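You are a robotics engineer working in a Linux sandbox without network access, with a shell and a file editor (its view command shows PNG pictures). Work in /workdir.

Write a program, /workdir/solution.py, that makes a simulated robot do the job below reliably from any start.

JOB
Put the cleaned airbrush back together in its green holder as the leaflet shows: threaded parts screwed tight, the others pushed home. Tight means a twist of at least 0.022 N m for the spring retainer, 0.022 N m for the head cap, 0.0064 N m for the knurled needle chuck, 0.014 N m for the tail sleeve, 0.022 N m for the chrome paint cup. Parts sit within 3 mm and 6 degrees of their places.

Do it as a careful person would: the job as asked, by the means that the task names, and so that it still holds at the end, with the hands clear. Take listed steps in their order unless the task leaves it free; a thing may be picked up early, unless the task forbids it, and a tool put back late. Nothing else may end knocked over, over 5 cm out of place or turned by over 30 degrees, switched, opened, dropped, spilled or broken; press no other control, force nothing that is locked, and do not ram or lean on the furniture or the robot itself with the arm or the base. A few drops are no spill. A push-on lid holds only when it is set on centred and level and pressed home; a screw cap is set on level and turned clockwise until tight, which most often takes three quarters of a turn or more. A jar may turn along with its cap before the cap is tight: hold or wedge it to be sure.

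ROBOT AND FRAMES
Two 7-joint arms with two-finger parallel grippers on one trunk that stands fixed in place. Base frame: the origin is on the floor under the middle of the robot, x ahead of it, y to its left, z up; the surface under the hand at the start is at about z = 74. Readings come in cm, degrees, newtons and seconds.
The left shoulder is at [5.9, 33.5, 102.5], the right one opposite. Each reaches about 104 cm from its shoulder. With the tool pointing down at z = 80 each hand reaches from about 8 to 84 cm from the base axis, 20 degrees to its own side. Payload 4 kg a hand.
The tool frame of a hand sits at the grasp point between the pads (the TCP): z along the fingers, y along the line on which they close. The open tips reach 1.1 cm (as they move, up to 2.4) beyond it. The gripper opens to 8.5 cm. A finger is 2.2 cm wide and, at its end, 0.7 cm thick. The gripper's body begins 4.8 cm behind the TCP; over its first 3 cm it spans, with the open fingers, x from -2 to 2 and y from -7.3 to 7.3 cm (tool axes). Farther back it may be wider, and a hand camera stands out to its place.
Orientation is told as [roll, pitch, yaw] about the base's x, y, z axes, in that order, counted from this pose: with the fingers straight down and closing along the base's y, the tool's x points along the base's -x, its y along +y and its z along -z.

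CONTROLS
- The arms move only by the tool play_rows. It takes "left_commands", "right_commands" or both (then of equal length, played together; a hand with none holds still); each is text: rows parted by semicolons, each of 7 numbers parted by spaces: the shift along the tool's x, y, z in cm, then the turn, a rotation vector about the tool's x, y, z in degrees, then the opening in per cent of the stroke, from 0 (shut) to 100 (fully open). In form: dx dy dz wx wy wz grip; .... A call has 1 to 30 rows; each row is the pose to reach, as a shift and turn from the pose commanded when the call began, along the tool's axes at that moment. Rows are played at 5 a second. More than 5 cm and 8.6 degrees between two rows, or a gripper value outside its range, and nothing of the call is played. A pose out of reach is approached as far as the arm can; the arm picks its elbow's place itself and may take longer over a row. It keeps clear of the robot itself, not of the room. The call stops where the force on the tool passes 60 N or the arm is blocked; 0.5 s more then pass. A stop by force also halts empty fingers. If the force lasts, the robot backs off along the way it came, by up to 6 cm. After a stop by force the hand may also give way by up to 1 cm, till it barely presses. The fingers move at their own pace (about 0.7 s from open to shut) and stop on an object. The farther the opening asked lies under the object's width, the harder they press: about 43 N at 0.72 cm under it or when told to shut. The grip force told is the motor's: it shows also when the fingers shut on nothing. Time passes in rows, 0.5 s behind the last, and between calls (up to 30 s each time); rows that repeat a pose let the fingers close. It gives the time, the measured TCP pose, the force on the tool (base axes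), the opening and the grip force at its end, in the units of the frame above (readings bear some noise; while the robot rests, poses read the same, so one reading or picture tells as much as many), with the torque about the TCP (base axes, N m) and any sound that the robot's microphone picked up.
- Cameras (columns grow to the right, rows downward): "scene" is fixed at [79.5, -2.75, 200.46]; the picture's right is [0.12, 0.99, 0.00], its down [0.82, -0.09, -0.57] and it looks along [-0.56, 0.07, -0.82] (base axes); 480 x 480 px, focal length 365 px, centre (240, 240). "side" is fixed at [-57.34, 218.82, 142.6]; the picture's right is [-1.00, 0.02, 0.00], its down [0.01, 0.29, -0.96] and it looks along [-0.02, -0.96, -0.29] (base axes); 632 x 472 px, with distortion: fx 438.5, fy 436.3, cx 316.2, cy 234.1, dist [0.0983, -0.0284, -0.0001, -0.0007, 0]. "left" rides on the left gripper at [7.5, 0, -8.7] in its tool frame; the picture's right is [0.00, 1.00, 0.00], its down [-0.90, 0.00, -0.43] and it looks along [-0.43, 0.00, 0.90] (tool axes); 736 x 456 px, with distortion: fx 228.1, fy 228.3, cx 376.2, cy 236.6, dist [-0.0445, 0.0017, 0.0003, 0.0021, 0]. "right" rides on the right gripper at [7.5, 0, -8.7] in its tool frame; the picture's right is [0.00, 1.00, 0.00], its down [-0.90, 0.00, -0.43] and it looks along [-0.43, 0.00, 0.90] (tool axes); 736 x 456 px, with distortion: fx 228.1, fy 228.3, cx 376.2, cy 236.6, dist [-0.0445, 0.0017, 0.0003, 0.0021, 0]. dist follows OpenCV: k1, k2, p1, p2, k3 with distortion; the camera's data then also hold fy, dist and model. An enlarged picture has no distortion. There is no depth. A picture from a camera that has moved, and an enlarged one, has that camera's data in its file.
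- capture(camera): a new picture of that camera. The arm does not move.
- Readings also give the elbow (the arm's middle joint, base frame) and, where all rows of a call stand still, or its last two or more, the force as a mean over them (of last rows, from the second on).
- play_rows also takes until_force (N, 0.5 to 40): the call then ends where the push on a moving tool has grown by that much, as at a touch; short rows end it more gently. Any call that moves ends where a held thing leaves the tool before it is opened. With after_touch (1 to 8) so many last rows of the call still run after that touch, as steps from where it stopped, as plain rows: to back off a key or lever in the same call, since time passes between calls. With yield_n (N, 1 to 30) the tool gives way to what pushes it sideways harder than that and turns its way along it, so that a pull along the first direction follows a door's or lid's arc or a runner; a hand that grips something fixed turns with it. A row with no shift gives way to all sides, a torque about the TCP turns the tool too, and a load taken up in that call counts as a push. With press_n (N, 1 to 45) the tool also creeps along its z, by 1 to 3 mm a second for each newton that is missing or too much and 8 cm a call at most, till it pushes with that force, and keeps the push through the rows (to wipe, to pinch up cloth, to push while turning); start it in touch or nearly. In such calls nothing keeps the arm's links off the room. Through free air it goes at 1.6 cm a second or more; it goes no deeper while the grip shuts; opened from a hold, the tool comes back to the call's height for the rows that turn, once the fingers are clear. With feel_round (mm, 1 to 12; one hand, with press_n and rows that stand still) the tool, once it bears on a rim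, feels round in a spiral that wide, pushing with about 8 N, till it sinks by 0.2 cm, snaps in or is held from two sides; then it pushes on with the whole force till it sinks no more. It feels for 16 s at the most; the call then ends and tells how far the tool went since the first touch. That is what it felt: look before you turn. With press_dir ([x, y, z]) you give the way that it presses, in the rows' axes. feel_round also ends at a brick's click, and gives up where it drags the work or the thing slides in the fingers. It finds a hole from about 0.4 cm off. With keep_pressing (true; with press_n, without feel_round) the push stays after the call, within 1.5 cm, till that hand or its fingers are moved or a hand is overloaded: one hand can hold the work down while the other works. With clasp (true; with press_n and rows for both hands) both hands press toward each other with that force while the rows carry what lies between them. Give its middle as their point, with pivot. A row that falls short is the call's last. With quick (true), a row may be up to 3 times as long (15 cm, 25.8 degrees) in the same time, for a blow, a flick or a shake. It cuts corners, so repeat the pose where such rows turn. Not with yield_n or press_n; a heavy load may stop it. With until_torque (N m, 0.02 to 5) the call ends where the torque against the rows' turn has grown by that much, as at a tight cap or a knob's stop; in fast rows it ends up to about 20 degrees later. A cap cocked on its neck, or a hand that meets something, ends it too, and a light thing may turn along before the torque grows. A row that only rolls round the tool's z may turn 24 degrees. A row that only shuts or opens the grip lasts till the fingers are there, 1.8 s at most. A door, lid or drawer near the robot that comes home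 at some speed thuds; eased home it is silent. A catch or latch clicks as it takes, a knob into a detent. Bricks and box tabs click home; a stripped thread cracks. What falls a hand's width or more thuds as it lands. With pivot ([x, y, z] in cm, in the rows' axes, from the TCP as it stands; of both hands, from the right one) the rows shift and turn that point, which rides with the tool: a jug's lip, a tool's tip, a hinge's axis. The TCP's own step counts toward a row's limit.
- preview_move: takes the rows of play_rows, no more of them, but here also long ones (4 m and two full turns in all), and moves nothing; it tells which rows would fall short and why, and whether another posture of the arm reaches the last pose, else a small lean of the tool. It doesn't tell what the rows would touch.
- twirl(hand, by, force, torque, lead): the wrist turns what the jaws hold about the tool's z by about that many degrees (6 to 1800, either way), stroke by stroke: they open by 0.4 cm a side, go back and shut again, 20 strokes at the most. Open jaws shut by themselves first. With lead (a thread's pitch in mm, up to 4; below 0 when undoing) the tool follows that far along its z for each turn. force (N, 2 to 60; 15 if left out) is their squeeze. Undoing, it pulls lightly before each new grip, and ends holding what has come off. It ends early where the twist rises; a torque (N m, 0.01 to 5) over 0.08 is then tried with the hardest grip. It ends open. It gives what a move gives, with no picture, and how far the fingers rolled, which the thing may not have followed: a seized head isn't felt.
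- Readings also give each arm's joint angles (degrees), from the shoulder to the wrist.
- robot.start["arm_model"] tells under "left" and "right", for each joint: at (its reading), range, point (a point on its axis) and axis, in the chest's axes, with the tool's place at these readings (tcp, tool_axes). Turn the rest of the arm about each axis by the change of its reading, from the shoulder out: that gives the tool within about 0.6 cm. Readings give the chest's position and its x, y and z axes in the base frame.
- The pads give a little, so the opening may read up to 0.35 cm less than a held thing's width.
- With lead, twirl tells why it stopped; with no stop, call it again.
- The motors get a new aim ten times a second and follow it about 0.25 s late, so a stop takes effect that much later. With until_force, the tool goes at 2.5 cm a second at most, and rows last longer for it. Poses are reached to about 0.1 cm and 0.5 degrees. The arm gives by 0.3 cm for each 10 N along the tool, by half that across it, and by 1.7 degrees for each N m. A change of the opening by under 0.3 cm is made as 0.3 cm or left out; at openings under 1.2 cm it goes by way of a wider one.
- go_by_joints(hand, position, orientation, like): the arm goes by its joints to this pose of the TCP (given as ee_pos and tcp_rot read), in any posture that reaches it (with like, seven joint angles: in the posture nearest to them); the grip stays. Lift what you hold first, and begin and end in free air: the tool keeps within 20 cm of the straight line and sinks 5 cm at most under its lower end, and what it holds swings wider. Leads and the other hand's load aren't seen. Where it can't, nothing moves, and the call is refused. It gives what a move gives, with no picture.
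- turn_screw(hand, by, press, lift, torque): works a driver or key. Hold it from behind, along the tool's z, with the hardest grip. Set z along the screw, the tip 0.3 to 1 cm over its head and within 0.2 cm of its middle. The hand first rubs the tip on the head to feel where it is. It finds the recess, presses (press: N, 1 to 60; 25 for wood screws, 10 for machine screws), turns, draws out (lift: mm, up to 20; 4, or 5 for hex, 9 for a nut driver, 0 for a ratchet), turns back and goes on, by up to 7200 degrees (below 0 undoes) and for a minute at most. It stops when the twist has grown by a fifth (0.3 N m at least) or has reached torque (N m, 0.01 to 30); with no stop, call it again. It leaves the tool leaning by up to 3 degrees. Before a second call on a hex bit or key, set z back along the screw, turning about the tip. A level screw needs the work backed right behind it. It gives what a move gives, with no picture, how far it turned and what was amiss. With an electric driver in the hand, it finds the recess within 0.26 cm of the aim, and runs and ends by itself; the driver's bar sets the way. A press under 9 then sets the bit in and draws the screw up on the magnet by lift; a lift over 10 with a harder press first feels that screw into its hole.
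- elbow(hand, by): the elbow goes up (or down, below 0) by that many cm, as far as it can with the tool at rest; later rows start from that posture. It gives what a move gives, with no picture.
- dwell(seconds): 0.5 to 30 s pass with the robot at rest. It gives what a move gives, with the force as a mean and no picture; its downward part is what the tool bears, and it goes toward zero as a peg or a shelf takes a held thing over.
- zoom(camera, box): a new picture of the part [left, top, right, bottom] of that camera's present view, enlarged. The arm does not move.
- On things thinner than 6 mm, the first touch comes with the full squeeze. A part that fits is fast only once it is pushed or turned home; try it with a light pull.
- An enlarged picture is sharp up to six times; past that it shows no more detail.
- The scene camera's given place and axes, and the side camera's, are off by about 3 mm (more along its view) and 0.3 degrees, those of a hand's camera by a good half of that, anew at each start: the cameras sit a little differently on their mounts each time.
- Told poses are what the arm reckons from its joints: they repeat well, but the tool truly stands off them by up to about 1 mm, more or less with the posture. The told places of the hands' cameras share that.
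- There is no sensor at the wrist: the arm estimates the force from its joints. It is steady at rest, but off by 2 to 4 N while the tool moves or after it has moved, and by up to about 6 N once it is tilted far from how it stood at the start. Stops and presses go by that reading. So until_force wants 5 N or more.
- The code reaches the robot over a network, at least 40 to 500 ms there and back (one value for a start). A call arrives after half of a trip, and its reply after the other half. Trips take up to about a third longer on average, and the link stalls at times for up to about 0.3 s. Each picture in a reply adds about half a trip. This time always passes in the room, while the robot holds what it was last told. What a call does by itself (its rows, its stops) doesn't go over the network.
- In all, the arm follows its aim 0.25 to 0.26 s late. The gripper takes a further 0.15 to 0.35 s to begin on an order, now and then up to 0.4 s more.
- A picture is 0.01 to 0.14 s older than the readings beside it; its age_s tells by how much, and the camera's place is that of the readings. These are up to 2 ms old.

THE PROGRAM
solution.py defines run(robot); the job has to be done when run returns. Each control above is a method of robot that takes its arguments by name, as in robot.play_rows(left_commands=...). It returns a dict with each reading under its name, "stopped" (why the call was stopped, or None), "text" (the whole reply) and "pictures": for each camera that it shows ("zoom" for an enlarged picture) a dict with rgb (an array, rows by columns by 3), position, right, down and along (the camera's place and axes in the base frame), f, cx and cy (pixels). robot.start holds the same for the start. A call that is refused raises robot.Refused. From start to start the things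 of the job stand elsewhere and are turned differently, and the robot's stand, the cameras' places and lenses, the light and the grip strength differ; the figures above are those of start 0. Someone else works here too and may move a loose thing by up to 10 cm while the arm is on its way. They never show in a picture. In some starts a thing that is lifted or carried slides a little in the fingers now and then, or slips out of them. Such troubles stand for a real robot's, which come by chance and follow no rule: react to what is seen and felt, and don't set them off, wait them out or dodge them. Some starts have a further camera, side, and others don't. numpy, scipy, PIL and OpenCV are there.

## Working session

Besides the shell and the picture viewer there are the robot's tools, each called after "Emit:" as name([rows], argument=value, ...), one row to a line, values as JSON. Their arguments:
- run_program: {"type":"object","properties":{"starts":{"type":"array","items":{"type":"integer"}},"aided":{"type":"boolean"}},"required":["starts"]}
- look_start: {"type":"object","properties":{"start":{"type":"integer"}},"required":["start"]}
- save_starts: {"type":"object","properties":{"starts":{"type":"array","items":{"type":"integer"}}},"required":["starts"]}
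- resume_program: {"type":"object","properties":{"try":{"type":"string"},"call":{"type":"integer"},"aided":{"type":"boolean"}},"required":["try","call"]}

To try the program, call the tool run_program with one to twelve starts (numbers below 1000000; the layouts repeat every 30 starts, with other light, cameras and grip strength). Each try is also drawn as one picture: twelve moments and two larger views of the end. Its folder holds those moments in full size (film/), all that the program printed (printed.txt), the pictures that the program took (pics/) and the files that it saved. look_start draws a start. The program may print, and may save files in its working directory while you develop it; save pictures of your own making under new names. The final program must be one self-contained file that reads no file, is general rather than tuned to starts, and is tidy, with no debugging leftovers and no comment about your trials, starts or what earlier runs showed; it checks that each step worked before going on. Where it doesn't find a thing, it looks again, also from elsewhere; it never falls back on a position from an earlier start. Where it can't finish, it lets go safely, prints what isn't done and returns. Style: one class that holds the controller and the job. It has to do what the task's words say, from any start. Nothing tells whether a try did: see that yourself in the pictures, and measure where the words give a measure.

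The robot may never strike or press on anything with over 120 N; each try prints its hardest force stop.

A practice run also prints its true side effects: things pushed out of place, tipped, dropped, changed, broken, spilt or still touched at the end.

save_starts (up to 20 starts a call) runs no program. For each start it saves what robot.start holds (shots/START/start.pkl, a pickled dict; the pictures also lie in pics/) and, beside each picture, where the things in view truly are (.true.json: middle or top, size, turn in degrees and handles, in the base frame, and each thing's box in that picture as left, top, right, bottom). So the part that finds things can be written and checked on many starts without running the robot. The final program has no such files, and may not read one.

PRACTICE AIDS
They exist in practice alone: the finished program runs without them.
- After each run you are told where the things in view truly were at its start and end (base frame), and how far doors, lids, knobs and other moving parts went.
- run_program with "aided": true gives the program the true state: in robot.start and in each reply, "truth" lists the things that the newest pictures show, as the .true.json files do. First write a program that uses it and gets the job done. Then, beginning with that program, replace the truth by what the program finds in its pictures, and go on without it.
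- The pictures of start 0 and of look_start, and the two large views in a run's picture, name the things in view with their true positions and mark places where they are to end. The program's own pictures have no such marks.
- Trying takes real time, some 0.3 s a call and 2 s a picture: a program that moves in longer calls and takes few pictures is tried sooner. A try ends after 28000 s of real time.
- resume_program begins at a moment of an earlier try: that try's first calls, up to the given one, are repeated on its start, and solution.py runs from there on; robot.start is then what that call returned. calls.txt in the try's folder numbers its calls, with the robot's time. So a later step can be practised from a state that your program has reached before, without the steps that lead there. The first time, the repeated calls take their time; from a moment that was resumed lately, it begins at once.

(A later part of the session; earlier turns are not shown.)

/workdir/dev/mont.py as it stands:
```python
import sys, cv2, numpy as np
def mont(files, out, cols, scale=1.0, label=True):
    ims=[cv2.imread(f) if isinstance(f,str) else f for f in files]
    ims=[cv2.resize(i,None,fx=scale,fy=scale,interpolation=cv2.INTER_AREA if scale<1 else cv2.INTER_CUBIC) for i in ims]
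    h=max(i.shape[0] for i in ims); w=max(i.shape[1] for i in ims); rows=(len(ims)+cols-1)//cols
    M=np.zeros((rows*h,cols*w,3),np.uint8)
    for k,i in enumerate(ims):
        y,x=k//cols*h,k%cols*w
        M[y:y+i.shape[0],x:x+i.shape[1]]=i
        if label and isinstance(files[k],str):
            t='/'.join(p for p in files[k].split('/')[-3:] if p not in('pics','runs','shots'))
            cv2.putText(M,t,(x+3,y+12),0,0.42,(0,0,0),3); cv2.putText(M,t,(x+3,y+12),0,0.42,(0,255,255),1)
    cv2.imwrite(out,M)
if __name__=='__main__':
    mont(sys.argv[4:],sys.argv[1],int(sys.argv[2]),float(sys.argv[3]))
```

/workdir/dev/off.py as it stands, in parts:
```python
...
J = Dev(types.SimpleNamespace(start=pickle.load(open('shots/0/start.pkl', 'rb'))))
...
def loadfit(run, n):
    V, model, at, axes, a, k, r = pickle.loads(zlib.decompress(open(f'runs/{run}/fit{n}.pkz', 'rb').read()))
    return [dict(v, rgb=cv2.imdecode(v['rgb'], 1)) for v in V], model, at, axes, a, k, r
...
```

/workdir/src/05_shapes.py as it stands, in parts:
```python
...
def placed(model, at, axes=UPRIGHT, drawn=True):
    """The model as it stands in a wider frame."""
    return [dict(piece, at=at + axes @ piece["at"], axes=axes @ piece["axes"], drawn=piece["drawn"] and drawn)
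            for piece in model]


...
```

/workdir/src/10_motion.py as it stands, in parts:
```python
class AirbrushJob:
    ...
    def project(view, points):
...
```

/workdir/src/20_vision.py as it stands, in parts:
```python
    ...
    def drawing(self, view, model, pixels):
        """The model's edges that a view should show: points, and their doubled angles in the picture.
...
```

```bash
cd /workdir; for n in 0 13 3; do echo "== $n"; grep -E "in hand|squeeze left nozzle" -A0 runs/055_start$n/log.txt | grep -B0 -E "t(8|9)[0-9]" | head -1 | cut -c1-170;  grep -E "PECK" runs/055_start$n/log.txt | awk 'NR<=9 || NR%4==0' | sed 's/^ *//' | cut -c1-150; done
```

```text
== 0
      #135 -> in hand [-0.38 -0.8   0.96] [-0.79 -0.   -0.61] [48.19 -6.65 84.69] t2.6 h180.0 true [48.4, -6.4, 84.7] y-83 t90
#221 PECK 0.00 0.00 at -0.002 -0.003 short 0.63 F 6.7 lat -0.2 1.3 w 0.71 [30.29  3.06 83.99]
#222 PECK -0.07 0.00 at 0.008 -0.003 short 0.63 F 4.9 lat -0.2 0.5 w 0.71 [30.29  3.07 83.99]
#223 PECK 0.07 0.00 at 0.039 -0.013 short 0.62 F 5.2 lat -1.1 -1.1 w 0.71 [30.33  3.07 84.02]
#224 PECK -0.03 -0.06 at -0.051 -0.103 short 0.62 F 4.4 lat 0.2 0.1 w 0.71 [30.31  3.09 84.01]
#225 PECK -0.03 0.06 at -0.009 -0.043 short 0.59 F 2.6 lat -0.2 -0.7 w 0.71 [30.32  3.07 84.01]
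#226 PECK 0.03 0.06 at 0.038 0.047 short 0.57 F 3.9 lat -2.0 1.1 w 0.71 [30.33  3.07 84.01]
#227 PECK 0.03 -0.06 at 0.023 -0.063 short 0.57 F 4.1 lat -1.3 0.5 w 0.71 [30.33  3.07 84.01]
#228 PECK -0.10 -0.06 at -0.037 -0.128 short 0.57 F 2.8 lat 1.1 -0.9 w 0.71 [30.33  3.08 84.01]
#229 PECK -0.10 0.06 at -0.042 -0.053 short 0.56 F 2.4 lat 0.2 -2.4 w 0.71 [30.32  3.07 84.01]
#232 PECK 0.10 -0.06 at 0.075 -0.083 short 0.53 F 4.0 lat -1.2 0.3 w 0.69 [30.37  3.07 84.  ]
#236 PECK -0.07 0.11 at -0.029 -0.053 short 0.52 F 2.7 lat 0.1 -3.3 w 0.69 [30.31  3.05 84.  ]
#240 PECK -0.03 -0.17 at -0.022 -0.263 short 0.50 F 2.7 lat 1.0 -2.0 w 0.69 [30.3   3.08 84.  ]
#244 PECK -0.13 0.11 at -0.144 0.057 short 0.38 F -0.2 lat 0.8 -2.1 w 0.69 [30.3   3.1  83.98]
#248 PECK 0.16 0.06 at 0.146 -0.013 short 0.38 F 0.4 lat -0.8 -0.3 w 0.69 [30.3   3.1  83.98]
== 13
      #108 -> in hand [-0.45 -0.81  1.15] [-0.75  0.   -0.66] [49.06  4.4  84.73] t6.4 h359.9 true [48.8, 4.2, 84.7] y121 t91
#200 PECK 0.00 0.00 at 0.031 -0.006 short 0.58 F 4.4 lat 0.0 0.8 w 0.71 [29.43 13.35 83.91]
#201 PECK -0.07 0.00 at -0.014 -0.006 short 0.60 F 5.2 lat -0.0 1.3 w 0.71 [29.38 13.36 83.91]
#202 PECK 0.07 0.00 at 0.086 0.034 short 0.59 F 4.6 lat -2.6 0.2 w 0.71 [29.45 13.35 83.9 ]
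#203 PECK -0.03 -0.06 at 0.014 -0.026 short 0.62 F 3.7 lat -0.7 1.9 w 0.71 [29.39 13.36 83.91]
#204 PECK -0.03 0.06 at -0.022 0.044 short 0.56 F 4.9 lat -0.3 -0.1 w 0.71 [29.4  13.35 83.9 ]
#205 PECK 0.03 0.06 at 0.047 0.014 short 0.57 F 3.9 lat -2.8 0.5 w 0.71 [29.45 13.36 83.9 ]
#206 PECK 0.03 -0.06 at 0.052 -0.106 short 0.56 F 4.2 lat -2.0 0.8 w 0.71 [29.44 13.36 83.9 ]
#207 PECK -0.10 -0.06 at -0.063 -0.066 short 0.57 F 4.8 lat -0.7 0.9 w 0.71 [29.37 13.38 83.91]
#208 PECK -0.10 0.06 at -0.020 -0.041 short 0.52 F 4.1 lat 0.0 -1.2 w 0.71 [29.39 13.36 83.91]
#211 PECK 0.10 -0.06 at 0.098 -0.036 short 0.54 F 2.8 lat -3.0 0.2 w 0.71 [29.45 13.41 83.89]
#215 PECK -0.07 0.11 at -0.036 0.094 short 0.54 F 1.6 lat -1.5 -0.8 w 0.71 [29.42 13.46 83.88]
#219 PECK -0.03 -0.17 at -0.023 -0.156 short 0.48 F 3.2 lat -1.1 -0.2 w 0.68 [29.4  13.43 83.86]
#223 PECK -0.13 0.11 at -0.087 0.094 short 0.45 F 2.2 lat -1.2 -1.4 w 0.71 [29.4  13.46 83.92]
#227 PECK 0.16 0.06 at 0.222 0.064 short 0.38 F 0.6 lat -1.6 -0.6 w 0.68 [29.45 13.45 83.89]
== 3
      #134 -> in hand [-0.6  -0.75  1.02] [-0.81 -0.   -0.58] [49.77  8.54 84.92] t0.7 h0.2 true [49.4, 8.5, 84.5] y89 t90
#222 PECK 0.00 0.00 at 0.049 -0.009 short 0.53 F 2.7 lat 0.8 0.9 w 0.72 [30.29 17.84 83.98]
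#223 PECK -0.07 0.00 at -0.064 -0.039 short 0.56 F 0.8 lat -0.7 -0.3 w 0.72 [30.29 17.84 83.98]
#224 PECK 0.07 0.00 at 0.054 -0.039 short 0.52 F 1.3 lat 0.5 -0.9 w 0.72 [30.27 17.84 83.96]
#225 PECK -0.03 -0.06 at -0.076 -0.029 short 0.59 F 2.6 lat -0.9 -0.4 w 0.61 [30.32 17.84 83.96]
#226 PECK -0.03 0.06 at -0.056 0.005 short 0.59 F 1.7 lat -1.4 -1.8 w 0.61 [30.3  17.83 84.01]
#227 PECK 0.03 0.06 at -0.036 -0.009 short 0.58 F 1.1 lat -2.7 0.5 w 0.61 [30.31 17.83 83.99]
#228 PECK 0.03 -0.06 at 0.024 -0.009 short 0.67 F 3.5 lat -0.3 1.4 w 0.49 [30.27 17.83 83.97]
#229 PECK -0.10 -0.06 at -0.062 0.001 short 0.68 F 1.5 lat 1.9 0.9 w 0.49 [30.24 17.84 83.97]
#230 PECK -0.10 0.06 at -0.071 0.021 short 0.67 F 3.3 lat 1.4 -0.3 w 0.49 [30.24 17.82 83.97]
#233 PECK 0.10 -0.06 at 0.056 0.011 short 0.71 F 3.2 lat -1.5 4.3 w 0.43 [30.29 17.82 83.97]
#237 PECK -0.07 0.11 at -0.039 0.006 short 0.71 F 3.9 lat 1.6 -1.4 w 0.43 [30.28 17.77 84.02]
#241 PECK -0.03 -0.17 at -0.006 -0.089 short 0.75 F 4.6 lat 0.2 5.2 w 0.41 [30.25 17.79 83.98]
#245 PECK -0.13 0.11 at -0.062 -0.009 short 0.75 F 4.0 lat -0.1 -2.1 w 0.41 [30.27 17.77 84.03]
#249 PECK 0.16 0.06 at 0.113 0.006 short 0.75 F 4.3 lat -4.0 -1.4 w 0.41 [30.33 17.78 83.98]
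```

```bash
cd /workdir; sed -n '/fit_part nozzle/,/PECK/p' runs/055_start13/log.txt | head -32 | cut -c1-200; cat dev/sm.py; cat dev/off.py
```

```text
#148 fit_part nozzle
  #148 take nozzle
    #148 pick_up nozzle
      #150 grasp left nozzle
        #158 locate nozzle
          #158 fit18 locate s0.81 by [ 0.13 -0.01 -0.01] [0. 0. 0.] 0.4s
          #158 -> [35.19 15.72 77.24] t0.0 h0.0 true [35.2, 15.8, 77.3] y-89 t0
        #162 locate nozzle
          #162 fit19 locate s0.85 by [0.03 0.01 0.  ] [0. 0. 0.] 0.1s
          #162 -> [35.22 15.73 77.24] t0.0 h0.0 true [35.2, 15.8, 77.3] y-89 t0
        #163 squeeze left nozzle 0.74
          #164 -> l [35.21, 15.73, 79.3] F [-0.2 -2.   2.2] w 0.71 48 [0.1, 0.0, -15.0] [ 63.  36.  46. 127. 133. -35.  32.]
  #167 == state steady_barrel real 568 cpu 48 sim 364 [16.61, 18.69, 140.61] [16.72, -17.28, 140.1]
  #167 steady_barrel right
    #175 locate holder
      #175 fit20 locate s0.61 by [-0.02 -0.09  0.02] [-0.  0. -0.] 4.3s
      #175 -> [29.38 13.04 78.56] t0.0 h86.9 true [29.4, 13.1, 78.5] y-93 t0
    #179 locate holder
      #179 fit21 locate s0.52 by [ 0.02 -0.03 -0.  ] [0. 0. 0.] 0.6s
      #179 -> [29.41 13.01 78.56] t0.0 h86.9 true [29.4, 13.1, 78.5] y-93 t0
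    #184 squeeze right barrel 1.3
      #185 -> r [29.43, 13.48, 83.91] F [-1.2 -1.6 -0.2] w 1.27 48 [0.2, 0.1, -92.9] [  88.   46.   42.   89.  146.  -58. -129.]
  #185 == state line_up real 630 cpu 53 sim 401 [16.61, 18.69, 140.61] [8.1, -2.59, 131.5]
  #185 line_up left nozzle
    #190 sight left nozzle
      #196 fit22 sight s0.56 by [ 0.04  0.07 -0.03] [0. 0. 0.] 1.0s
      #197 fit23 agreeing s0.47 by [-0.02 -0.07  0.02] [0. 0. 0.] 0.4s
    #197 measure_held left
      #197 fit24 measure_held s0.91 by [ 0.04 -0.04 -0.12] [ 0.8  0.4 -0. ] 2.6s
      #197 fit25 measure_held s0.91 by [-0.    0.01 -0.  ] [0. 0. 0.] 0.4s
      #197 -> in hand [ 0.02 -0.03  2.85] [ 0.  0. -1.] [29.79 20.58 82.1 ] t89.8 h87.3 true [29.8, 20.6, 82.1] y-3 t90
  #200 PECK 0.00 0.00 at 0.031 -0.006 short 0.58 F 4.4 lat 0.0 0.8 w 0.71 [29.43 13.35 83.91]
exec(open('/workdir/dev/off.py').read())
ims = []
for x in sys.argv[1:]:
    run, n = x.split(':')
    V, model, at, axes, a, k, r = loadfit(run + '/../' + run + '/../' + run if 0 else run, n) if 0 else (lambda t: ([dict(v, rgb=cv2.imdecode(v['rgb'], 1)) for v in t[0]], *t[1:]))(pickle.loads(zlib.decompress(open(f'runs/{run}/fit{n}.pkz', 'rb').read())))
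    for im in show(V, model, *r[:2]): cv2.putText(im, f'{run[4:]} {n} s{r[2]:.2f}', (4, 14), 0, .5, (0, 255, 255)); ims.append(im)
mont(ims, 'v/a.png', min(4, len(ims)))
import glob, os, sys
os.chdir('/workdir'); sys.path.insert(0, 'dev')
exec(''.join(open(f).read() for f in sorted(glob.glob('src/[0-8]*.py')) + ['dev/consts.py', 'dev/dbg.py']))
from mont import mont
J = Dev(types.SimpleNamespace(start=pickle.load(open('shots/0/start.pkl', 'rb'))))
def load(f):
    v, T, P = pickle.load(open(f + '.pkl', 'rb'))
    if 'place' not in v: v = J.as_view('left', v); T = {t['name']: t for t in T}
    return v, T, P
def ray(v, px): return unit(v['axes'] @ np.r_[(np.array(px, float) - v['centre']) / v['focal'], 1])
def circles(v, base, axis, prof, scale=2, box=None, col=(0, 0, 255)):
    im = cv2.resize(v['rgb'][:, :, ::-1], None, fx=scale, fy=scale, interpolation=cv2.INTER_CUBIC); A = frame(axis, [0.3, 0.5, 0.81])
    t = np.radians(np.arange(0, 360, 10))
    for h, r in prof:
        for p in J.project(v, np.array(base) + A[:, 2] * h + r * (np.outer(np.cos(t), A[:, 0]) + np.outer(np.sin(t), A[:, 1]))):
            cv2.circle(im, tuple(int(round((x + .5) * scale - .5)) for x in p), 1, col, -1)
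    return im if box is None else im[box[1] * scale:box[3] * scale, box[0] * scale:box[2] * scale]
def rect(v, base, axis, h0, h1, r=1.0, ppc=200, grid=0.5):
    """picture laid on the plane through the axis that faces the camera; axis runs to the right"""
    axis = unit(axis); base = np.array(base, float); side = unit(np.cross(axis, v['place'] - base))
    hs = np.arange(h0, h1, 1 / ppc); rs = np.arange(-r, r, 1 / ppc)
    P = base + hs[None, :, None] * axis + rs[:, None, None] * side
    im = cv2.remap(v['rgb'][:, :, ::-1], J.project(v, P).astype(np.float32), None, cv2.INTER_CUBIC)
    for h in np.arange(np.ceil(h0 / .1) * .1, h1, .1):
        big = abs(h / grid - round(h / grid)) < 1e-3; x = int((h - h0) * ppc)
        cv2.line(im, (x, 0), (x, 14 if big else 6), (0, 255, 255)); cv2.line(im, (x, len(rs)), (x, len(rs) - (14 if big else 6)), (0, 255, 255))
        if big:
            cv2.putText(im, '%.1f' % h, (x - 10, 26), 0, .4, (0, 255, 255))
            for q in np.arange(-np.floor(r / .1) * .1, r, .1): cv2.circle(im, (x, int((q + r) * ppc)), 2 if abs(q / .5 - round(q / .5)) < 1e-3 else 1, (0, 0, 255), -1)
    return im
def overlay(v, model, scale=2, around=None, size=(360, 360), pixels=5):
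    im = cv2.resize(v['rgb'][:, :, ::-1], None, fx=scale, fy=scale, interpolation=cv2.INTER_CUBIC)
    pts, ang = J.drawing(v, model + v.get('hiding', []), pixels); sp = (J.project(v, pts) + .5) * scale - .5
    for p in sp: cv2.circle(im, tuple(int(round(x)) for x in p), 1, (0, 0, 255), -1)
    c = (sp.min(0) + sp.max(0)) / 2 if around is None else (J.project(v, around) + .5) * scale
    return cv2.getRectSubPix(im, size, tuple(map(float, c))) if size else im
def tru(T, name): return [t for n, t in T.items() if name in n][0]
def loadfit(run, n):
    V, model, at, axes, a, k, r = pickle.loads(zlib.decompress(open(f'runs/{run}/fit{n}.pkz', 'rb').read()))
    return [dict(v, rgb=cv2.imdecode(v['rgb'], 1)) for v in V], model, at, axes, a, k, r
def show(V, model, at, axes, size=380):
    out = []
    for v in V:
        pts, _ = J.drawing(v, placed(model, at, axes), 6); sp = J.project(v, pts if len(pts) else at[None]); span = max(np.ptp(sp, axis=0).max() * 1.3, 130); sc = size / span; c = (sp.min(0) + sp.max(0)) / 2
        M = np.array([[sc, 0, size / 2 - c[0] * sc], [0, sc, size / 2 - c[1] * sc]]); im = cv2.warpAffine(v['rgb'][:, :, ::-1], M, (size, size), flags=cv2.INTER_CUBIC if sc > 1 else cv2.INTER_AREA)
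        for p in J.project(v, J.drawing(v, placed(model, at, axes), 7 / sc)[0]): cv2.circle(im, tuple(int(round(x)) for x in M @ [*p, 1]), 1, (0, 0, 255), -1)
        out.append(im)
    return out
```

```bash
cd /workdir; python3 dev/sm.py 055_start13:22 055_start13:23 055_start13:25; grep -E "PECK" runs/055_start7/log.txt | head -8 | sed 's/^ *//' | cut -c1-120; for n in 0 1 3 4 7 10 12 13 18; do grep -B12 -m1 PECK runs/055_start$n/log.txt | grep "in hand" | sed 's/^ *//' | cut -c1-60; done
```

```text
#186 PECK 0.00 0.00 at -0.056 -0.042 short 0.61 F 2.5 lat -0.9 -0.6 w 0.71 [30.8  -1.98 83.9 ]
#187 PECK -0.07 0.00 at -0.085 -0.047 short 0.61 F 2.4 lat -1.1 -1.2 w 0.71 [30.79 -1.97 83.9 ]
#188 PECK 0.07 0.00 at -0.046 -0.067 short 0.62 F 3.0 lat -3.6 -0.8 w 0.71 [30.79 -1.98 83.89]
#189 PECK -0.03 -0.06 at -0.071 -0.052 short 0.62 F 3.6 lat -2.4 -0.7 w 0.71 [30.79 -1.98 83.89]
#190 PECK -0.03 0.06 at -0.062 0.088 short 0.63 F 2.2 lat -0.2 0.1 w 0.71 [30.79 -1.97 83.89]
#191 PECK 0.03 0.06 at -0.055 0.043 short 0.61 F 2.4 lat -2.7 -2.6 w 0.71 [30.8  -1.98 83.89]
#192 PECK 0.03 -0.06 at -0.022 -0.112 short 0.63 F 2.8 lat -1.3 -0.2 w 0.71 [30.79 -1.96 83.88]
#193 PECK -0.10 -0.06 at -0.103 -0.122 short 0.64 F 1.8 lat -0.7 0.7 w 0.71 [30.78 -1.96 83.88]
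#213 -> in hand [ 0.03 -0.    2.86] [-0.04 -0.02 -1.  ] [30.
#240 -> in hand [0.02 0.05 2.78] [ 0.09  0.01 -1.  ] [29.09 
#219 -> in hand [-0.01  0.    2.97] [ 0.  0. -1.] [30.81 24.
#218 -> in hand [-0.    0.01  2.84] [ 0.  0. -1.] [31.1   9.
#183 -> in hand [-0.05  0.14  2.83] [ 0.09 -0.04 -1.  ] [31.
#218 -> in hand [-0.02  0.04  2.88] [ 0.  0. -1.] [30.71 14.
#197 -> in hand [ 0.02 -0.03  2.85] [ 0.  0. -1.] [29.79 20.
#194 -> in hand [-0.02 -0.03  2.91] [ 0.  0. -1.] [45.73 17.
```

View /workdir/v/a.png

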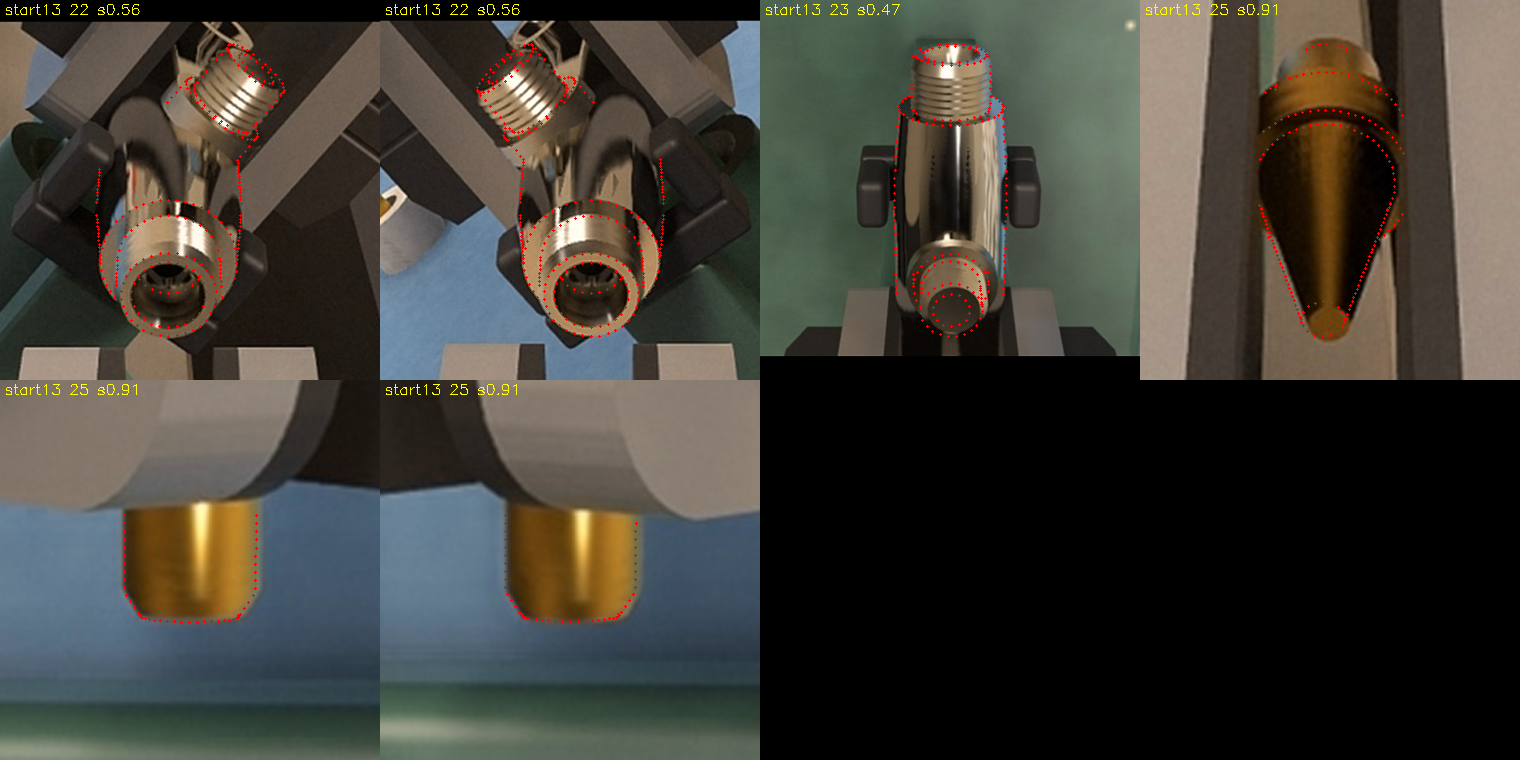

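```bash
cd /workdir; for n in 18 2; do grep "== state" runs/055_start$n/log.txt | awk '{for(i=1;i<=NF;i++){if($i=="real")r=$(i+1); if($i=="sim")s=$(i+1); if($i=="cpu")c=$(i+1); if($i=="state")t=$(i+1)}; if(NR>1 && s>ps) printf "%s %d/%d/%d  ", pt, s-ps, r-pr, c-pc; pt=t; ps=s; pr=r; pc=c} END{print ""}'; done
```

```text
find 6/125/24  put_elsewhere 76/67/5  move_holder 107/191/15  move_holder 67/89/7  fit_part 34/38/1  steady_barrel 32/54/5  line_up 159/806/3  push_home 49/255/2  find 13/35/7  fit_part 62/39/1  steady_barrel 31/46/3  line_up 13/73/2  enter 17/58/0  screw_tight 180/768/2  fit_part 44/53/2  hand_over 49/138/2  watch 9/20/1  line_up 11/33/4  enter 19/39/0  screw_tight 185/544/2  fit_part 43/52/3  watch 12/23/2  line_up 12/35/7  enter 22/39/0  push_home 77/189/4  find 7/12/1  move_holder 34/49/5  find 31/147/38  move_holder 45/69/4  find 111/319/56  find 61/205/48  
find 5/94/16  move_holder 117/183/15  move_holder 53/78/6  fit_part 31/37/2  watch 9/14/1  line_up 10/25/5  enter 13/20/0  push_home 19/48/1  fit_part 36/41/1  steady_barrel 33/61/7  line_up 14/111/7  enter 23/134/0  push_home 15/82/2  fit_part 30/151/1  line_up 14/94/5  enter 30/132/1  push_home 14/73/2  fit_part 29/158/1  line_up 14/94/5  enter 24/113/0  screw_tight 157/737/2  fit_part 37/209/1  line_up 14/110/4  enter 44/297/1  push_home 4/28/0  grip_again 5/24/0  push_home 91/728/3  grip_again 7/36/0  push_home 70/575/2  grip_again 11/64/0  push_home 13/84/0  
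```

```bash
cd /workdir; for n in 3 4 0; do echo "=== $n"; sed -n '/fit_part cup/,$p' runs/055_start$n/log.txt | grep -v "fit[0-9]" | grep -v "== state" | head -34 | sed 's/^ *//' | cut -c1-230; done
```

```text
=== 3
#452 fit_part cup
#452 take cup
#452 pick_up cup
#452 grasp left cup
#463 locate cup
#463 -> [47.08 35.77 76.03] t69.7 h199.3 true [47.1, 35.8, 76.0] y19 t69
#467 locate cup
#467 -> [47.06 35.75 76.03] t69.7 h199.3 true [47.1, 35.8, 76.0] y19 t69
#469 squeeze left cup 1.08
#470 -> l [49.01, 36.47, 77.39] F [ 1.1 -0.7 -1.4] w 1.16 46 [0.0, 0.0, -160.9] [  31.   51.   56.  110.  124.  -51. -144.]
#471 hand_over left
#473 >> right hand out of reach, approached as far as the arm can: row 5 (row 5: the arm would meet the other arm; short by 1.0 cm and 0.0 degrees)
#473 TROUBLE the right hand can't reach its aim ['let_go', 'shift', 'move', 'play']
#473  l [49.03, 36.43, 79.41] F [ 0.7 -0.7 -1.7] w 1.16 46 [0.0, 0.0, -160.9] [  32.   49.   58.  110.  126.  -54. -146.]
#473  r [30.29, 17.88, 86.52] F [-1.2  1.2  0.1] w 2.35 0 [0.0, 0.0, -94.5] [  87.   49.   44.   77.  146.  -68. -134.]
#473 recover
#475 Traceback (most recent call last):
File "solution.py", line 1737, in attempt
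step()
~~~~^^
File "solution.py", line 1887, in <lambda>
try: j.attempt(j.set_up, lambda: j.fit_part(name)); j.done.append(name)
~~~~~~~~~~^^^^^^
File "solution.py", line 1817, in f
r = getattr(AirbrushJob, name)(s, *a, **k)
File "solution.py", line 1654, in fit_part
hand = hands[-1] if name in self.short else self.take(name, hands)
~~~~~~~~~^^^^^^^^^^^^^
File "solution.py", line 1817, in f
r = getattr(AirbrushJob, name)(s, *a, **k)
File "solution.py", line 1317, in take
self.hand_over(hand)
~~~~~~~~~~~~~~^^^^^^
File "solution.py", line 1817, in f
=== 4
#427 fit_part cup
#427 take cup
#427 pick_up cup
#427 grasp left cup
#438 locate cup
#438 -> [46.68 21.   76.13] t65.8 h321.2 true [46.7, 20.9, 76.1] y141 t68
#442 locate cup
#442 -> [46.67 20.98 76.13] t65.8 h321.2 true [46.7, 20.9, 76.1] y141 t68
#443 squeeze left cup 1.08
#444 -> l [45.09, 22.3, 77.38] F [-1.2  1.   0.2] w 1.11 44 [0.2, -0.1, -38.9] [ 48.  46.  49. 116. 128. -44.  72.]
#445 hand_over left
#448 >> right hand out of reach, approached as far as the arm can: row 1 (row 1: the arm would meet the other arm; short by 1.3 cm and 0.0 degrees)
#448 TROUBLE the right hand can't reach its aim ['reach', 'rise', 'move', 'play']
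#448  l [45.08, 22.25, 79.37] F [-0.6  1.6 -1. ] w 1.11 44 [0.2, -0.1, -38.9] [ 50.  44.  52. 115. 131. -46.  70.]
#448  r [30.82, 2.83, 89.4] F [-1.4  0.3 -1.7] w 2.37 0 [0.0, 0.0, -94.6] [  86.   32.   45.  103.  154.  -56. -124.]
#448 recover
#451 set_up
#451 move_holder
#451 fit_part cup
#451 take cup
#451 hand_over left
#454 grasp right cup
#463 locate cup
#463 -> [40.2  -8.42 89.57] t99.7 h268.1 true [40.1, -8.3, 89.6] y-58 t101
#464 >> stopped in row 3 (right hand): the force on the tool passed its limit at 85 N (the readings are from after the stop); the commanded pose is now the measured one
#464 TROUBLE stopped in row 3 (right hand): the force on the tool passed its limit at 85 N (the readings are from after the stop); the commanded pose is now the measured one ['grasp', 'close_in', 'move', 'play']
#464  l [40.4, -6.79, 91.92] F [-0.3 -0.9 -1.5] w 1.07 43 [-7.6, 24.0, -93.1] [  70.   59.   47.   50.  157. -103.   56.]
#464  r [40.3, -14.09, 89.96] F [ 3.4 -1.5  1.5] w 3.77 0 [9.6, 87.9, -82.1] [-30.  63. -14. 121. 112. -75.  -1.]
#464 recover
#465 set_up
#465 move_holder
#465 fit_part cup
#465 take cup
#465 hand_over left
=== 0
#424 fit_part cup
#424 take cup
#424 pick_up cup
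#424 grasp left cup
#435 locate cup
#435 TROUBLE the cup is not where it was ['locate', 'give_up_place']
#435  l [49.11, 20.84, 82.06] F [-1.1 -1.4  0.4] w 2.21 0 [0.2, -0.1, 5.9] [ 48.  44.  51. 105. 138. -52.  17.]
#435  r [30.33, 3.0, 83.98] F [0.9 1.1 0.3] w 1.29 43 [0.0, 0.0, -94.2] [  82.   36.   39.  107.  150.  -48. -122.]
#435 recover
#440 set_up
#440 find cup
#444 recognise left
#446 -> cup s0.59 [47.44 20.81 76.03] t69.3 h186.5 true [47.5, 20.8, 76.1] y7 t68
#446 move_holder
#446 fit_part cup
#446 take cup
#446 pick_up cup
#447 grasp right cup
#447 TROUBLE no posture of the right arm reaches [50. 21. 94.] ['grasp', 'close_in', 'reach', 'travel']
#447  l [41.96, 33.57, 105.91] F [-0.2  0.1 -1.3] w 2.21 0 [0.0, 0.1, -0.2] [ 63.  26.  94.  98. 154. -85.  34.]
#447  r [41.96, -23.49, 105.9] F [1.9 1.5 0.6] w 2.37 0 [0.0, -0.1, 0.2] [ 76.  25.  89.  96. 155. -84.  16.]
#447 recover
#447 set_up
#447 move_holder
#447 fit_part cup
#447 take cup
#447 pick_up cup
#447 grasp right cup
#447 TROUBLE no posture of the right arm reaches [50. 21. 94.] ['grasp', 'close_in', 'reach', 'travel']
#447  l [41.96, 33.57, 105.91] F [-0.2  0.1 -1.3] w 2.21 0 [0.0, 0.1, -0.2] [ 63.  26.  94.  98. 154. -85.  34.]
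#447  r [41.96, -23.49, 105.9] F [1.9 1.5 0.6] w 2.37 0 [0.0, -0.1, 0.2] [ 76.  25.  89.  96. 155. -84.  16.]
#447 recover
#447 set_up
#447 move_holder
```

```bash
cd /workdir; sed -n '/fit_part retainer/,$p' runs/055_start16/log.txt | grep -v "fit[0-9]" | grep -v "== state" | grep -v "strokes: 2$"| sed -n '16,62p' | sed 's/^ *//' | cut -c1-200; echo ======; sed -n '/fit_part needle/,$p' runs/055_start2/log.txt | grep -E "push|short|snap|TROUBLE|in hand|-> r" | grep -v "== state" | sed 's/^ *//' | cut -c1-150 | head -50
```

```text
#384 enter right retainer
#391 slide_in right retainer 0.3
#391 creep right retainer 0.3 5
#398 -> push 6.5 short 1.79 [28.05 -8.79 82.45] dF [-0.7 -6.4 -0.8] w 1.2
#399 creep right retainer 0.3 7.5
#400 -> push 7.7 short 1.77 [28.05 -8.77 82.39] dF [-1.  -7.7 -0.3] w 1.2
#401 creep right retainer 0.3 7.5
#401 -> push 9.0 short 1.75 [28.08 -8.75 82.35] dF [-3.2 -8.7 -1.9] w 1.2
#402 creep right retainer 0.3 7.5
#402 -> push 9.4 short 1.73 [28.08 -8.73 82.31] dF [-0.4 -9.4 -2.1] w 1.2
#404 slide_in right retainer 0.3
#404 creep right retainer 0.3 5
#407 -> push 6.9 short 1.73 [28.09 -8.73 82.44] dF [ 1.5 -7.2 -0.2] w 1.2
#408 creep right retainer 0.3 7.5
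#409 -> push 9.7 short 1.72 [28.11 -8.73 82.37] dF [-1.4 -9.6 -0.1] w 1.2
#410 creep right retainer 0.3 7.5
#411 -> push 9.7 short 1.67 [28.14 -8.68 82.39] dF [-0.9 -9.7  0.7] w 1.2
#412 creep right retainer 0.3 7.5
#412 -> push 9.0 short 1.65 [28.14 -8.66 82.39] dF [-1.8 -8.8 -1. ] w 1.2
#413 creep right retainer 0.3 7.5
#413 -> push 9.9 short 1.63 [28.13 -8.64 82.4 ] dF [  0.4 -10.   -0. ] w 1.2
#415 slide_in right retainer 0.3
#415 creep right retainer 0.3 5
#418 -> push 6.9 short 1.62 [28.11 -8.63 82.47] dF [-0.6 -6.9 -0.6] w 1.2
#419 creep right retainer 0.3 7.5
#420 -> push 7.7 short 1.61 [28.1  -8.61 82.46] dF [-0.5 -7.7  0.8] w 1.2
#421 creep right retainer 0.3 7.5
#422 -> push 8.9 short 1.59 [28.11 -8.6  82.41] dF [-1.2 -8.9 -0.6] w 1.2
#423 creep right retainer 0.3 7.5
#423 -> push 9.3 short 1.57 [28.15 -8.58 82.41] dF [-2.8 -9.  -2.1] w 1.2
#425 slide_in right retainer 0.3
#425 creep right retainer 0.3 5
#428 -> push 5.8 short 1.57 [28.01 -8.56 82.48] dF [-1.3 -5.6 -0.5] w 1.2
#429 creep right retainer 0.3 7.5
#430 -> push 9.8 short 1.55 [28.02 -8.54 82.47] dF [-0.8 -9.8 -1.6] w 1.2
#431 creep right retainer 0.3 7.5
#431 -> push 7.7 short 1.54 [28.03 -8.53 82.47] dF [ 0.8 -7.8 -1.5] w 1.2
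#432 creep right retainer 0.3 7.5
#432 -> push 8.0 short 1.54 [28.01 -8.53 82.51] dF [-2.4 -7.8 -1.3] w 1.2
#434 slide_in right retainer 0.3
#434 creep right retainer 0.3 5
#437 -> push 5.8 short 1.51 [27.98 -8.5  82.45] dF [-3.8 -5.4 -0.5] w 1.2
#438 creep right retainer 0.3 7.5
#439 -> push 8.9 short 1.51 [28.02 -8.5  82.4 ] dF [-1.2 -8.8  1.8] w 1.2
#440 creep right retainer 0.3 7.5
#440 -> push 8.8 short 1.49 [28.04 -8.48 82.39] dF [-1.  -8.8 -1.8] w 1.2
#441 creep right retainer 0.3 7.5
======
#398 -> r [44.18, -29.04, 82.92] F [-2.2 -2.2  1.1] w 0.11 43 [0.0, -0.2, 30.0] [ 44.  38.  56. 117. 136. -48.  68.]
#411 -> in hand [0.08 0.   8.05] [-0.03  0.   -1.  ] [33.95 -6.5  82.02] t91.5 h265.2 true [34.1, -6.5, 82.2] y176 t90
#421 -> push 5.6 short 6.54 [34.21 -3.46 82.31] dF [-0.1 -5.6 -2.6] w 0.11
#432 -> push 5.7 short 5.31 [34.31 -2.24 82.25] dF [ 1.6 -5.8  0.4] w 0.11
#432 push_home right needle 18
#432 -> push 5.7 short 5.31 [34.31 -2.24 82.25] dF [ 1.6 -5.8  0.4] w 0.11
#437 -> r [33.92, -7.44, 82.15] F [-2.  -2.8  2.3] w 0.11 44 [-89.7, 89.8, 176.6] [-18.  81.  -7. 128.  99. -78.  27.]
#437 push_home right needle 24
#442 -> push 11.0 short 4.84 [34.01 -6.97 82.08] dF [  0.3 -11.1   1.2] w 0.11
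#444 -> push 12.6 short 4.79 [34.03 -6.92 82.09] dF [ -0.9 -12.6   2.2] w 0.11
#447 -> push 15.6 short 4.64 [34.08 -6.78 82.06] dF [ -1.4 -15.5   1.1] w 0.11
#450 -> push 18.7 short 4.41 [34.07 -6.54 82.02] dF [ -1.1 -18.7   0.9] w 0.11
#467 -> push 21.3 short 2.35 [34.22 -4.49 82.03] dF [ -3.2 -21.2   0.2] w 0.11
#481 -> push 20.6 short -0.58 [34.41 -1.57 81.98] dF [ -1.7 -20.5   0.3] w 0.11
#485 measure_short right needle
#492 fit61 measure_short s0.77 by [-0.06 -0.95 -0.24] [0. 0. 0.] 0.3s
#492 -> short 1.36 [34.58  4.19 82.09] t90.0 h266.4 true [34.4, 0.9, 81.9] y176 t93 barrel [34.68  5.89 82.09] true [34.8, 6.3, 80.7] y-90 t91
#495 -> r [34.13, -3.12, 82.08] F [-2.2  0.1  2.3] w 0.11 43 [20.2, 89.8, -73.3] [-13.  82. -11. 128.  91. -76.  29.]
#495 push_home right needle 30
#497 -> push 2.8 short -0.28 [34.24 -1.49 82.13] dF [ 1.3 -2.9  0.3] w 0.11
#501 -> push 6.6 short -0.35 [34.33 -1.42 82.11] dF [ 1.1 -6.7  0.1] w 0.11
#502 -> push 7.2 short -0.39 [34.32 -1.38 82.11] dF [ 1.1 -7.3  0.4] w 0.11
#505 -> push 10.4 short -0.42 [34.35 -1.35 82.12] dF [  0.8 -10.5   0.3] w 0.11
#510 -> push 17.4 short -0.48 [34.36 -1.29 82.12] dF [ -0.7 -17.4   3.3] w 0.11
#513 -> push 20.8 short -0.56 [34.37 -1.22 82.13] dF [ -1.4 -20.8   3.1] w 0.11
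#515 -> push 20.2 short -0.61 [34.38 -1.17 82.14] dF [ -1.4 -20.2   5.5] w 0.11
#520 -> push 28.7 short -0.71 [34.38 -1.07 82.12] dF [ -4.8 -28.4   4.5] w 0.11
#524 measure_short right needle
#531 fit64 measure_short s0.63 by [-0.1  -1.19 -0.16] [0. 0. 0.] 0.3s
#531 -> short 1.60 [34.57  3.93 82.13] t90.0 h266.4 true [34.5, 2.5, 81.9] y176 t91 barrel [34.7   5.87 82.13] true [34.8, 6.3, 80.7] y-98 t91
#538 -> r [34.1, -3.4, 82.1] F [-0.7  0.2  3.4] w 0.11 43 [14.8, 89.9, -78.6] [-14.  81. -11. 128.  92. -76.  29.]
#538 push_home right needle 36
self.push_home(hand, name, free, hardest)
File "solution.py", line 1594, in push_home
push = self.creep(hand, name, -0.1 - 0.02 * limit, limit, free)
self.shift(hand, -out * min(0.25 if sliding else 0.15, ahead + 0.03, 0.06 + (limit - push) * 0.035), step=0.1, rest=2)
```

```bash
cd /workdir; f=runs/055_start16/log.txt; sed -n '/fit_part spring/,$p' $f | grep -E "in hand|-> short|TROUBLE|fit_part|screw_tight|push_home|grip_again|heard|twist|-> r " | grep -v "== state" | sed 's/^ *//' | cut -c1-190 | head -30; echo; sed -n '/enter right spring/,/measure_short/p' $f | grep "> push" | sed 's/^ *//'; echo ===== 2;  f=runs/055_start2/log.txt; sed -n '/fit_part spring/,/fit_part needle/p' $f | grep -E "in hand|-> short|TROUBLE|> push|heard|twist|-> r " | grep -v "== state" | sed 's/^ *//' | cut -c1-190 | head -30; echo ==== 7;  sed -n '/fit_part cap/,/fit_part cup/p' runs/055_start7/log.txt | grep -E "in hand|-> short|TROUBLE|> push|heard|twist|-> l " | grep -v "== state" | sed 's/^ *//' | cut -c1-190 | awk 'NR<8 || !/> push/' | head -20
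```

```text
#292 fit_part spring
#313 -> r [44.12, -22.12, 79.66] F [-0.8  2.5 -1. ] w 0.81 39 [0.0, 0.0, 29.7] [ 52.  44.  54. 116. 130. -47.  62.]
#327 -> in hand [-0.02 -0.11  3.27] [ 0.  0. -1.] [27.98 -8.23 82.26] t90.0 h263.3 true [28.1, -8.1, 82.2] y172 t90
#341 push_home right spring 18
#352 -> short 0.07 [28.57 -3.91 82.18] t90.0 h263.2 true [28.7, -3.8, 82.0] y173 t90 barrel [28.94 -0.82 82.18] true [29.1, -0.2, 80.6] y15 t90
#353 fit_part retainer
#370 -> r [29.83, -28.39, 79.42] F [-3.1  2.8 -0.7] w 1.25 39 [0.0, 0.0, 45.0] [ 51.  32.  55. 144. 120. -30. 101.]
#384 -> in hand [-0.3  -0.02  3.81] [ 0.  0. -1.] [27.92 -7.64 81.93] t90.1 h263.2 true [28.1, -8.1, 82.1] y173 t90
#452 screw_tight right retainer
#487 >> fingers rolled: 2.0 | strokes: 2 | stopped: the twist at the wrist rose to the torque asked for
#489 >> fingers rolled: 1.0 | strokes: 2 | stopped: the twist at the wrist rose to the torque asked for
#499 -> short 0.27 [28.58 -4.04 82.25] t90.0 h263.2 true [28.7, -3.7, 82.1] y173 t89 barrel [29.   -0.55 82.25] true [29.1, 0.1, 80.6] y55 t89
#499 grip_again right retainer
#505 TROUBLE the fingers meet 0.83 cm on the retainer, not 1.32 ['squeeze']
#510 fit_part retainer
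#539 -> short 0.26 [28.54 -3.99 82.19] t90.0 h263.3 true [28.7, -3.7, 82.1] y173 t90 barrel [28.95 -0.5  82.19] true [29.1, 0.1, 80.6] y169 t90
#539 grip_again right retainer
#542 -> r [28.32, -6.26, 82.2] F [-1.2 -0.8  0.2] w 1.2 38 [24.2, 90.0, -72.6] [-20.  89.  -7. 138.  94. -75.  46.]
#542 screw_tight right retainer
try: j.attempt(j.set_up, lambda: j.fit_part(name)); j.done.append(name)
try: j.attempt(j.set_up, lambda: j.fit_part(name)); j.done.append(name)
File "solution.py", line 1674, in fit_part
tight = self.screw_tight(hand, name, free)
File "solution.py", line 1608, in screw_tight

#337 -> push 7.5 short 2.39 [28.03 -8.8  82.23] dF [-1.4 -7.4  0. ] w 0.81
#341 -> push 0.0 short 0.23 [28.26 -6.65 82.2 ] dF [ 1.7 -0.2 -0.4] w 0.81
#343 -> push -1.4 short -0.03 [28.36 -6.4  82.2 ] dF [ 1.3  1.3 -0.6] w 0.81
===== 2
#260 -> r [51.08, -15.08, 79.38] F [-0.4 -0.3  0.6] w 0.79 50 [0.1, 0.0, 29.8] [ 49.  48.  45.  98. 138. -52.  44.]
#274 -> in hand [ 0.02 -0.02  3.03] [ 0.  0. -1.] [34.31 -2.15 82.25] t90.1 h266.5 true [34.4, -2.1, 82.2] y177 t90
#280 -> push 6.3 short 2.61 [34.3  -2.49 82.14] dF [-0.8 -6.3 -0.1] w 0.79
#287 -> push 1.6 short 0.26 [34.45 -0.15 82.07] dF [ 0.4 -1.7  0.6] w 0.79
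#289 -> push 5.0 short 0.09 [34.45  0.02 82.12] dF [-1.6 -4.9  0.1] w 0.79
#298 -> short -0.04 [34.58  2.53 82.14] t90.0 h266.4 true [34.6, 2.4, 82.0] y176 t90 barrel [34.77  5.53 82.14] true [34.8, 5.9, 80.6] y-2 t90
#315 -> r [37.13, -22.18, 79.18] F [-1.  -3.1  1.3] w 1.21 51 [0.0, 0.0, 45.1] [ 55.  38.  50. 129. 129. -37.  79.]
#328 -> in hand [0.04 0.02 3.09] [ 0.  0. -1.] [34.33 -2.03 82.15] t89.9 h266.5 true [34.3, -2.0, 82.1] y176 t90
#340 -> push 4.1 short 0.31 [34.39 -0.32 82.06] dF [-0.6 -4.1 -2. ] w 1.21
#340 -> push 4.1 short 0.31 [34.39 -0.32 82.06] dF [-0.6 -4.1 -2. ] w 1.21
#365 >> fingers rolled: 61.0 | strokes: 3 | stopped: the twist at the wrist rose to the torque asked for
#367 >> fingers rolled: 2.0 | strokes: 2 | stopped: the twist at the wrist rose to the torque asked for
#377 -> short 0.01 [34.58  2.2  82.16] t90.0 h266.4 true [34.6, 2.2, 82.1] y177 t90 barrel [34.78  5.46 82.16] true [34.8, 5.9, 80.6] y-14 t90
==== 7
#342 -> l [43.94, -0.03, 79.06] F [0.3 0.4 1. ] w 1.27 44 [0.1, -0.1, 29.8] [ 68.  51.  46.  95. 137. -54. -36.]
#375 -> in hand [-0.2   0.07  2.91] [ 0.07 -0.01 -1.  ] [31.53  6.49 81.94] t86.3 h87.3 true [31.5, 6.5, 82.0] y-5 t90
#386 -> push 5.0 short 1.59 [31.3   5.82 82.19] dF [0.7 5.  2.7] w 1.24
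#389 -> push 8.9 short 1.51 [31.29  5.74 82.24] dF [-1.4  9.1  4.9] w 1.24
#391 -> push 10.3 short 1.32 [31.22  5.56 82.22] dF [-1.7 10.5  3.3] w 1.21
#392 -> push 8.0 short 1.30 [31.23  5.54 82.23] dF [0.5 8.  3. ] w 1.21
#393 -> push 7.8 short 1.28 [31.22  5.52 82.23] dF [0.8 7.7 2.7] w 1.21
#534 TROUBLE the cap isn't on the barrel ['measure_short']
#590 TROUBLE the cap is not where it was ['locate', 'give_up_place']
#603 TROUBLE the cap is not where it was ['locate', 'give_up_place']
```

```bash
cd /workdir; grep -A8 "line_up right needle" runs/055_start13/log.txt runs/055_start2/log.txt | grep fit | cut -c1-160; grep -A8 "line_up right retainer" runs/055_start16/log.txt | grep fit; A=$(grep -A8 "line_up right needle" runs/055_start13/log.txt | grep -o "fit[0-9]* measure_held" | head -1 | grep -o "[0-9]*"); B=$(grep -A8 "line_up right needle" runs/055_start2/log.txt | grep -o "fit[0-9]* measure_held" | head -1 | grep -o "[0-9]*"); C=$(grep -A8 "line_up right retainer" runs/055_start16/log.txt | grep -o "fit[0-9]* measure_held" | head -1 | grep -o "[0-9]*"); cat > dev/full.py <<'E'
exec(open('/workdir/dev/off.py').read())
ims = []
for x in sys.argv[1:]:
    run, n = x.split(':'); V, model, at, axes, a, k, r = loadfit(run, n)
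    for v in V:
        im = v['rgb'][:, :, ::-1].copy()
        for p in J.project(v, J.drawing(v, placed(model, *r[:2]), 12)[0]): cv2.circle(im, tuple(int(round(x)) for x in p), 1, (0, 0, 255), -1)
        im = cv2.resize(im, (520, int(520 * im.shape[0] / im.shape[1])), interpolation=cv2.INTER_AREA); cv2.putText(im, f'{run[4:]} {n} s{r[2]:.2f}', (4, 14), 0, .5, (0, 255, 255)); ims.append(im)
mont(ims, 'v/a.png', 3)
E
python3 dev/full.py 055_start13:$A 055_start2:$B 055_start16:$C
```

```text
runs/055_start13/log.txt-      #423 fit44 sight s0.58 by [-0.04 -0.07  0.03] [0. 0. 0.] 0.8s
runs/055_start13/log.txt-      #424 fit45 agreeing s0.59 by [-0.04 -0.18 -0.04] [0. 0. 0.] 0.3s
runs/055_start13/log.txt-      #424 fit46 measure_held s0.74 by [0.11 0.04 0.15] [ 1.3 -1.7 -0. ] 2.6s
runs/055_start2/log.txt-      #410 fit56 sight s0.52 by [-0.02  0.05 -0.02] [0. 0. 0.] 1.4s
runs/055_start2/log.txt-      #411 fit57 agreeing s0.42 by [ 0.05 -0.02 -0.  ] [0. 0. 0.] 0.5s
runs/055_start2/log.txt-      #411 fit58 measure_held s0.85 by [0.02 0.   0.03] [0.2 1.7 0. ] 2.7s
      #383 fit51 sight s0.57 by [ 0.01  0.02 -0.  ] [0. 0. 0.] 1.0s
      #384 fit52 agreeing s0.47 by [0.14 0.02 0.01] [0. 0. 0.] 0.3s
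      #384 fit53 measure_held s0.42 by [-0.32 -0.01  0.81] [-0.1  2.4 -0. ] 2.7s
      #384 fit54 measure_held s0.36 by [-0.02 -0.01 -0.07] [0. 0. 0.] 0.4s
```

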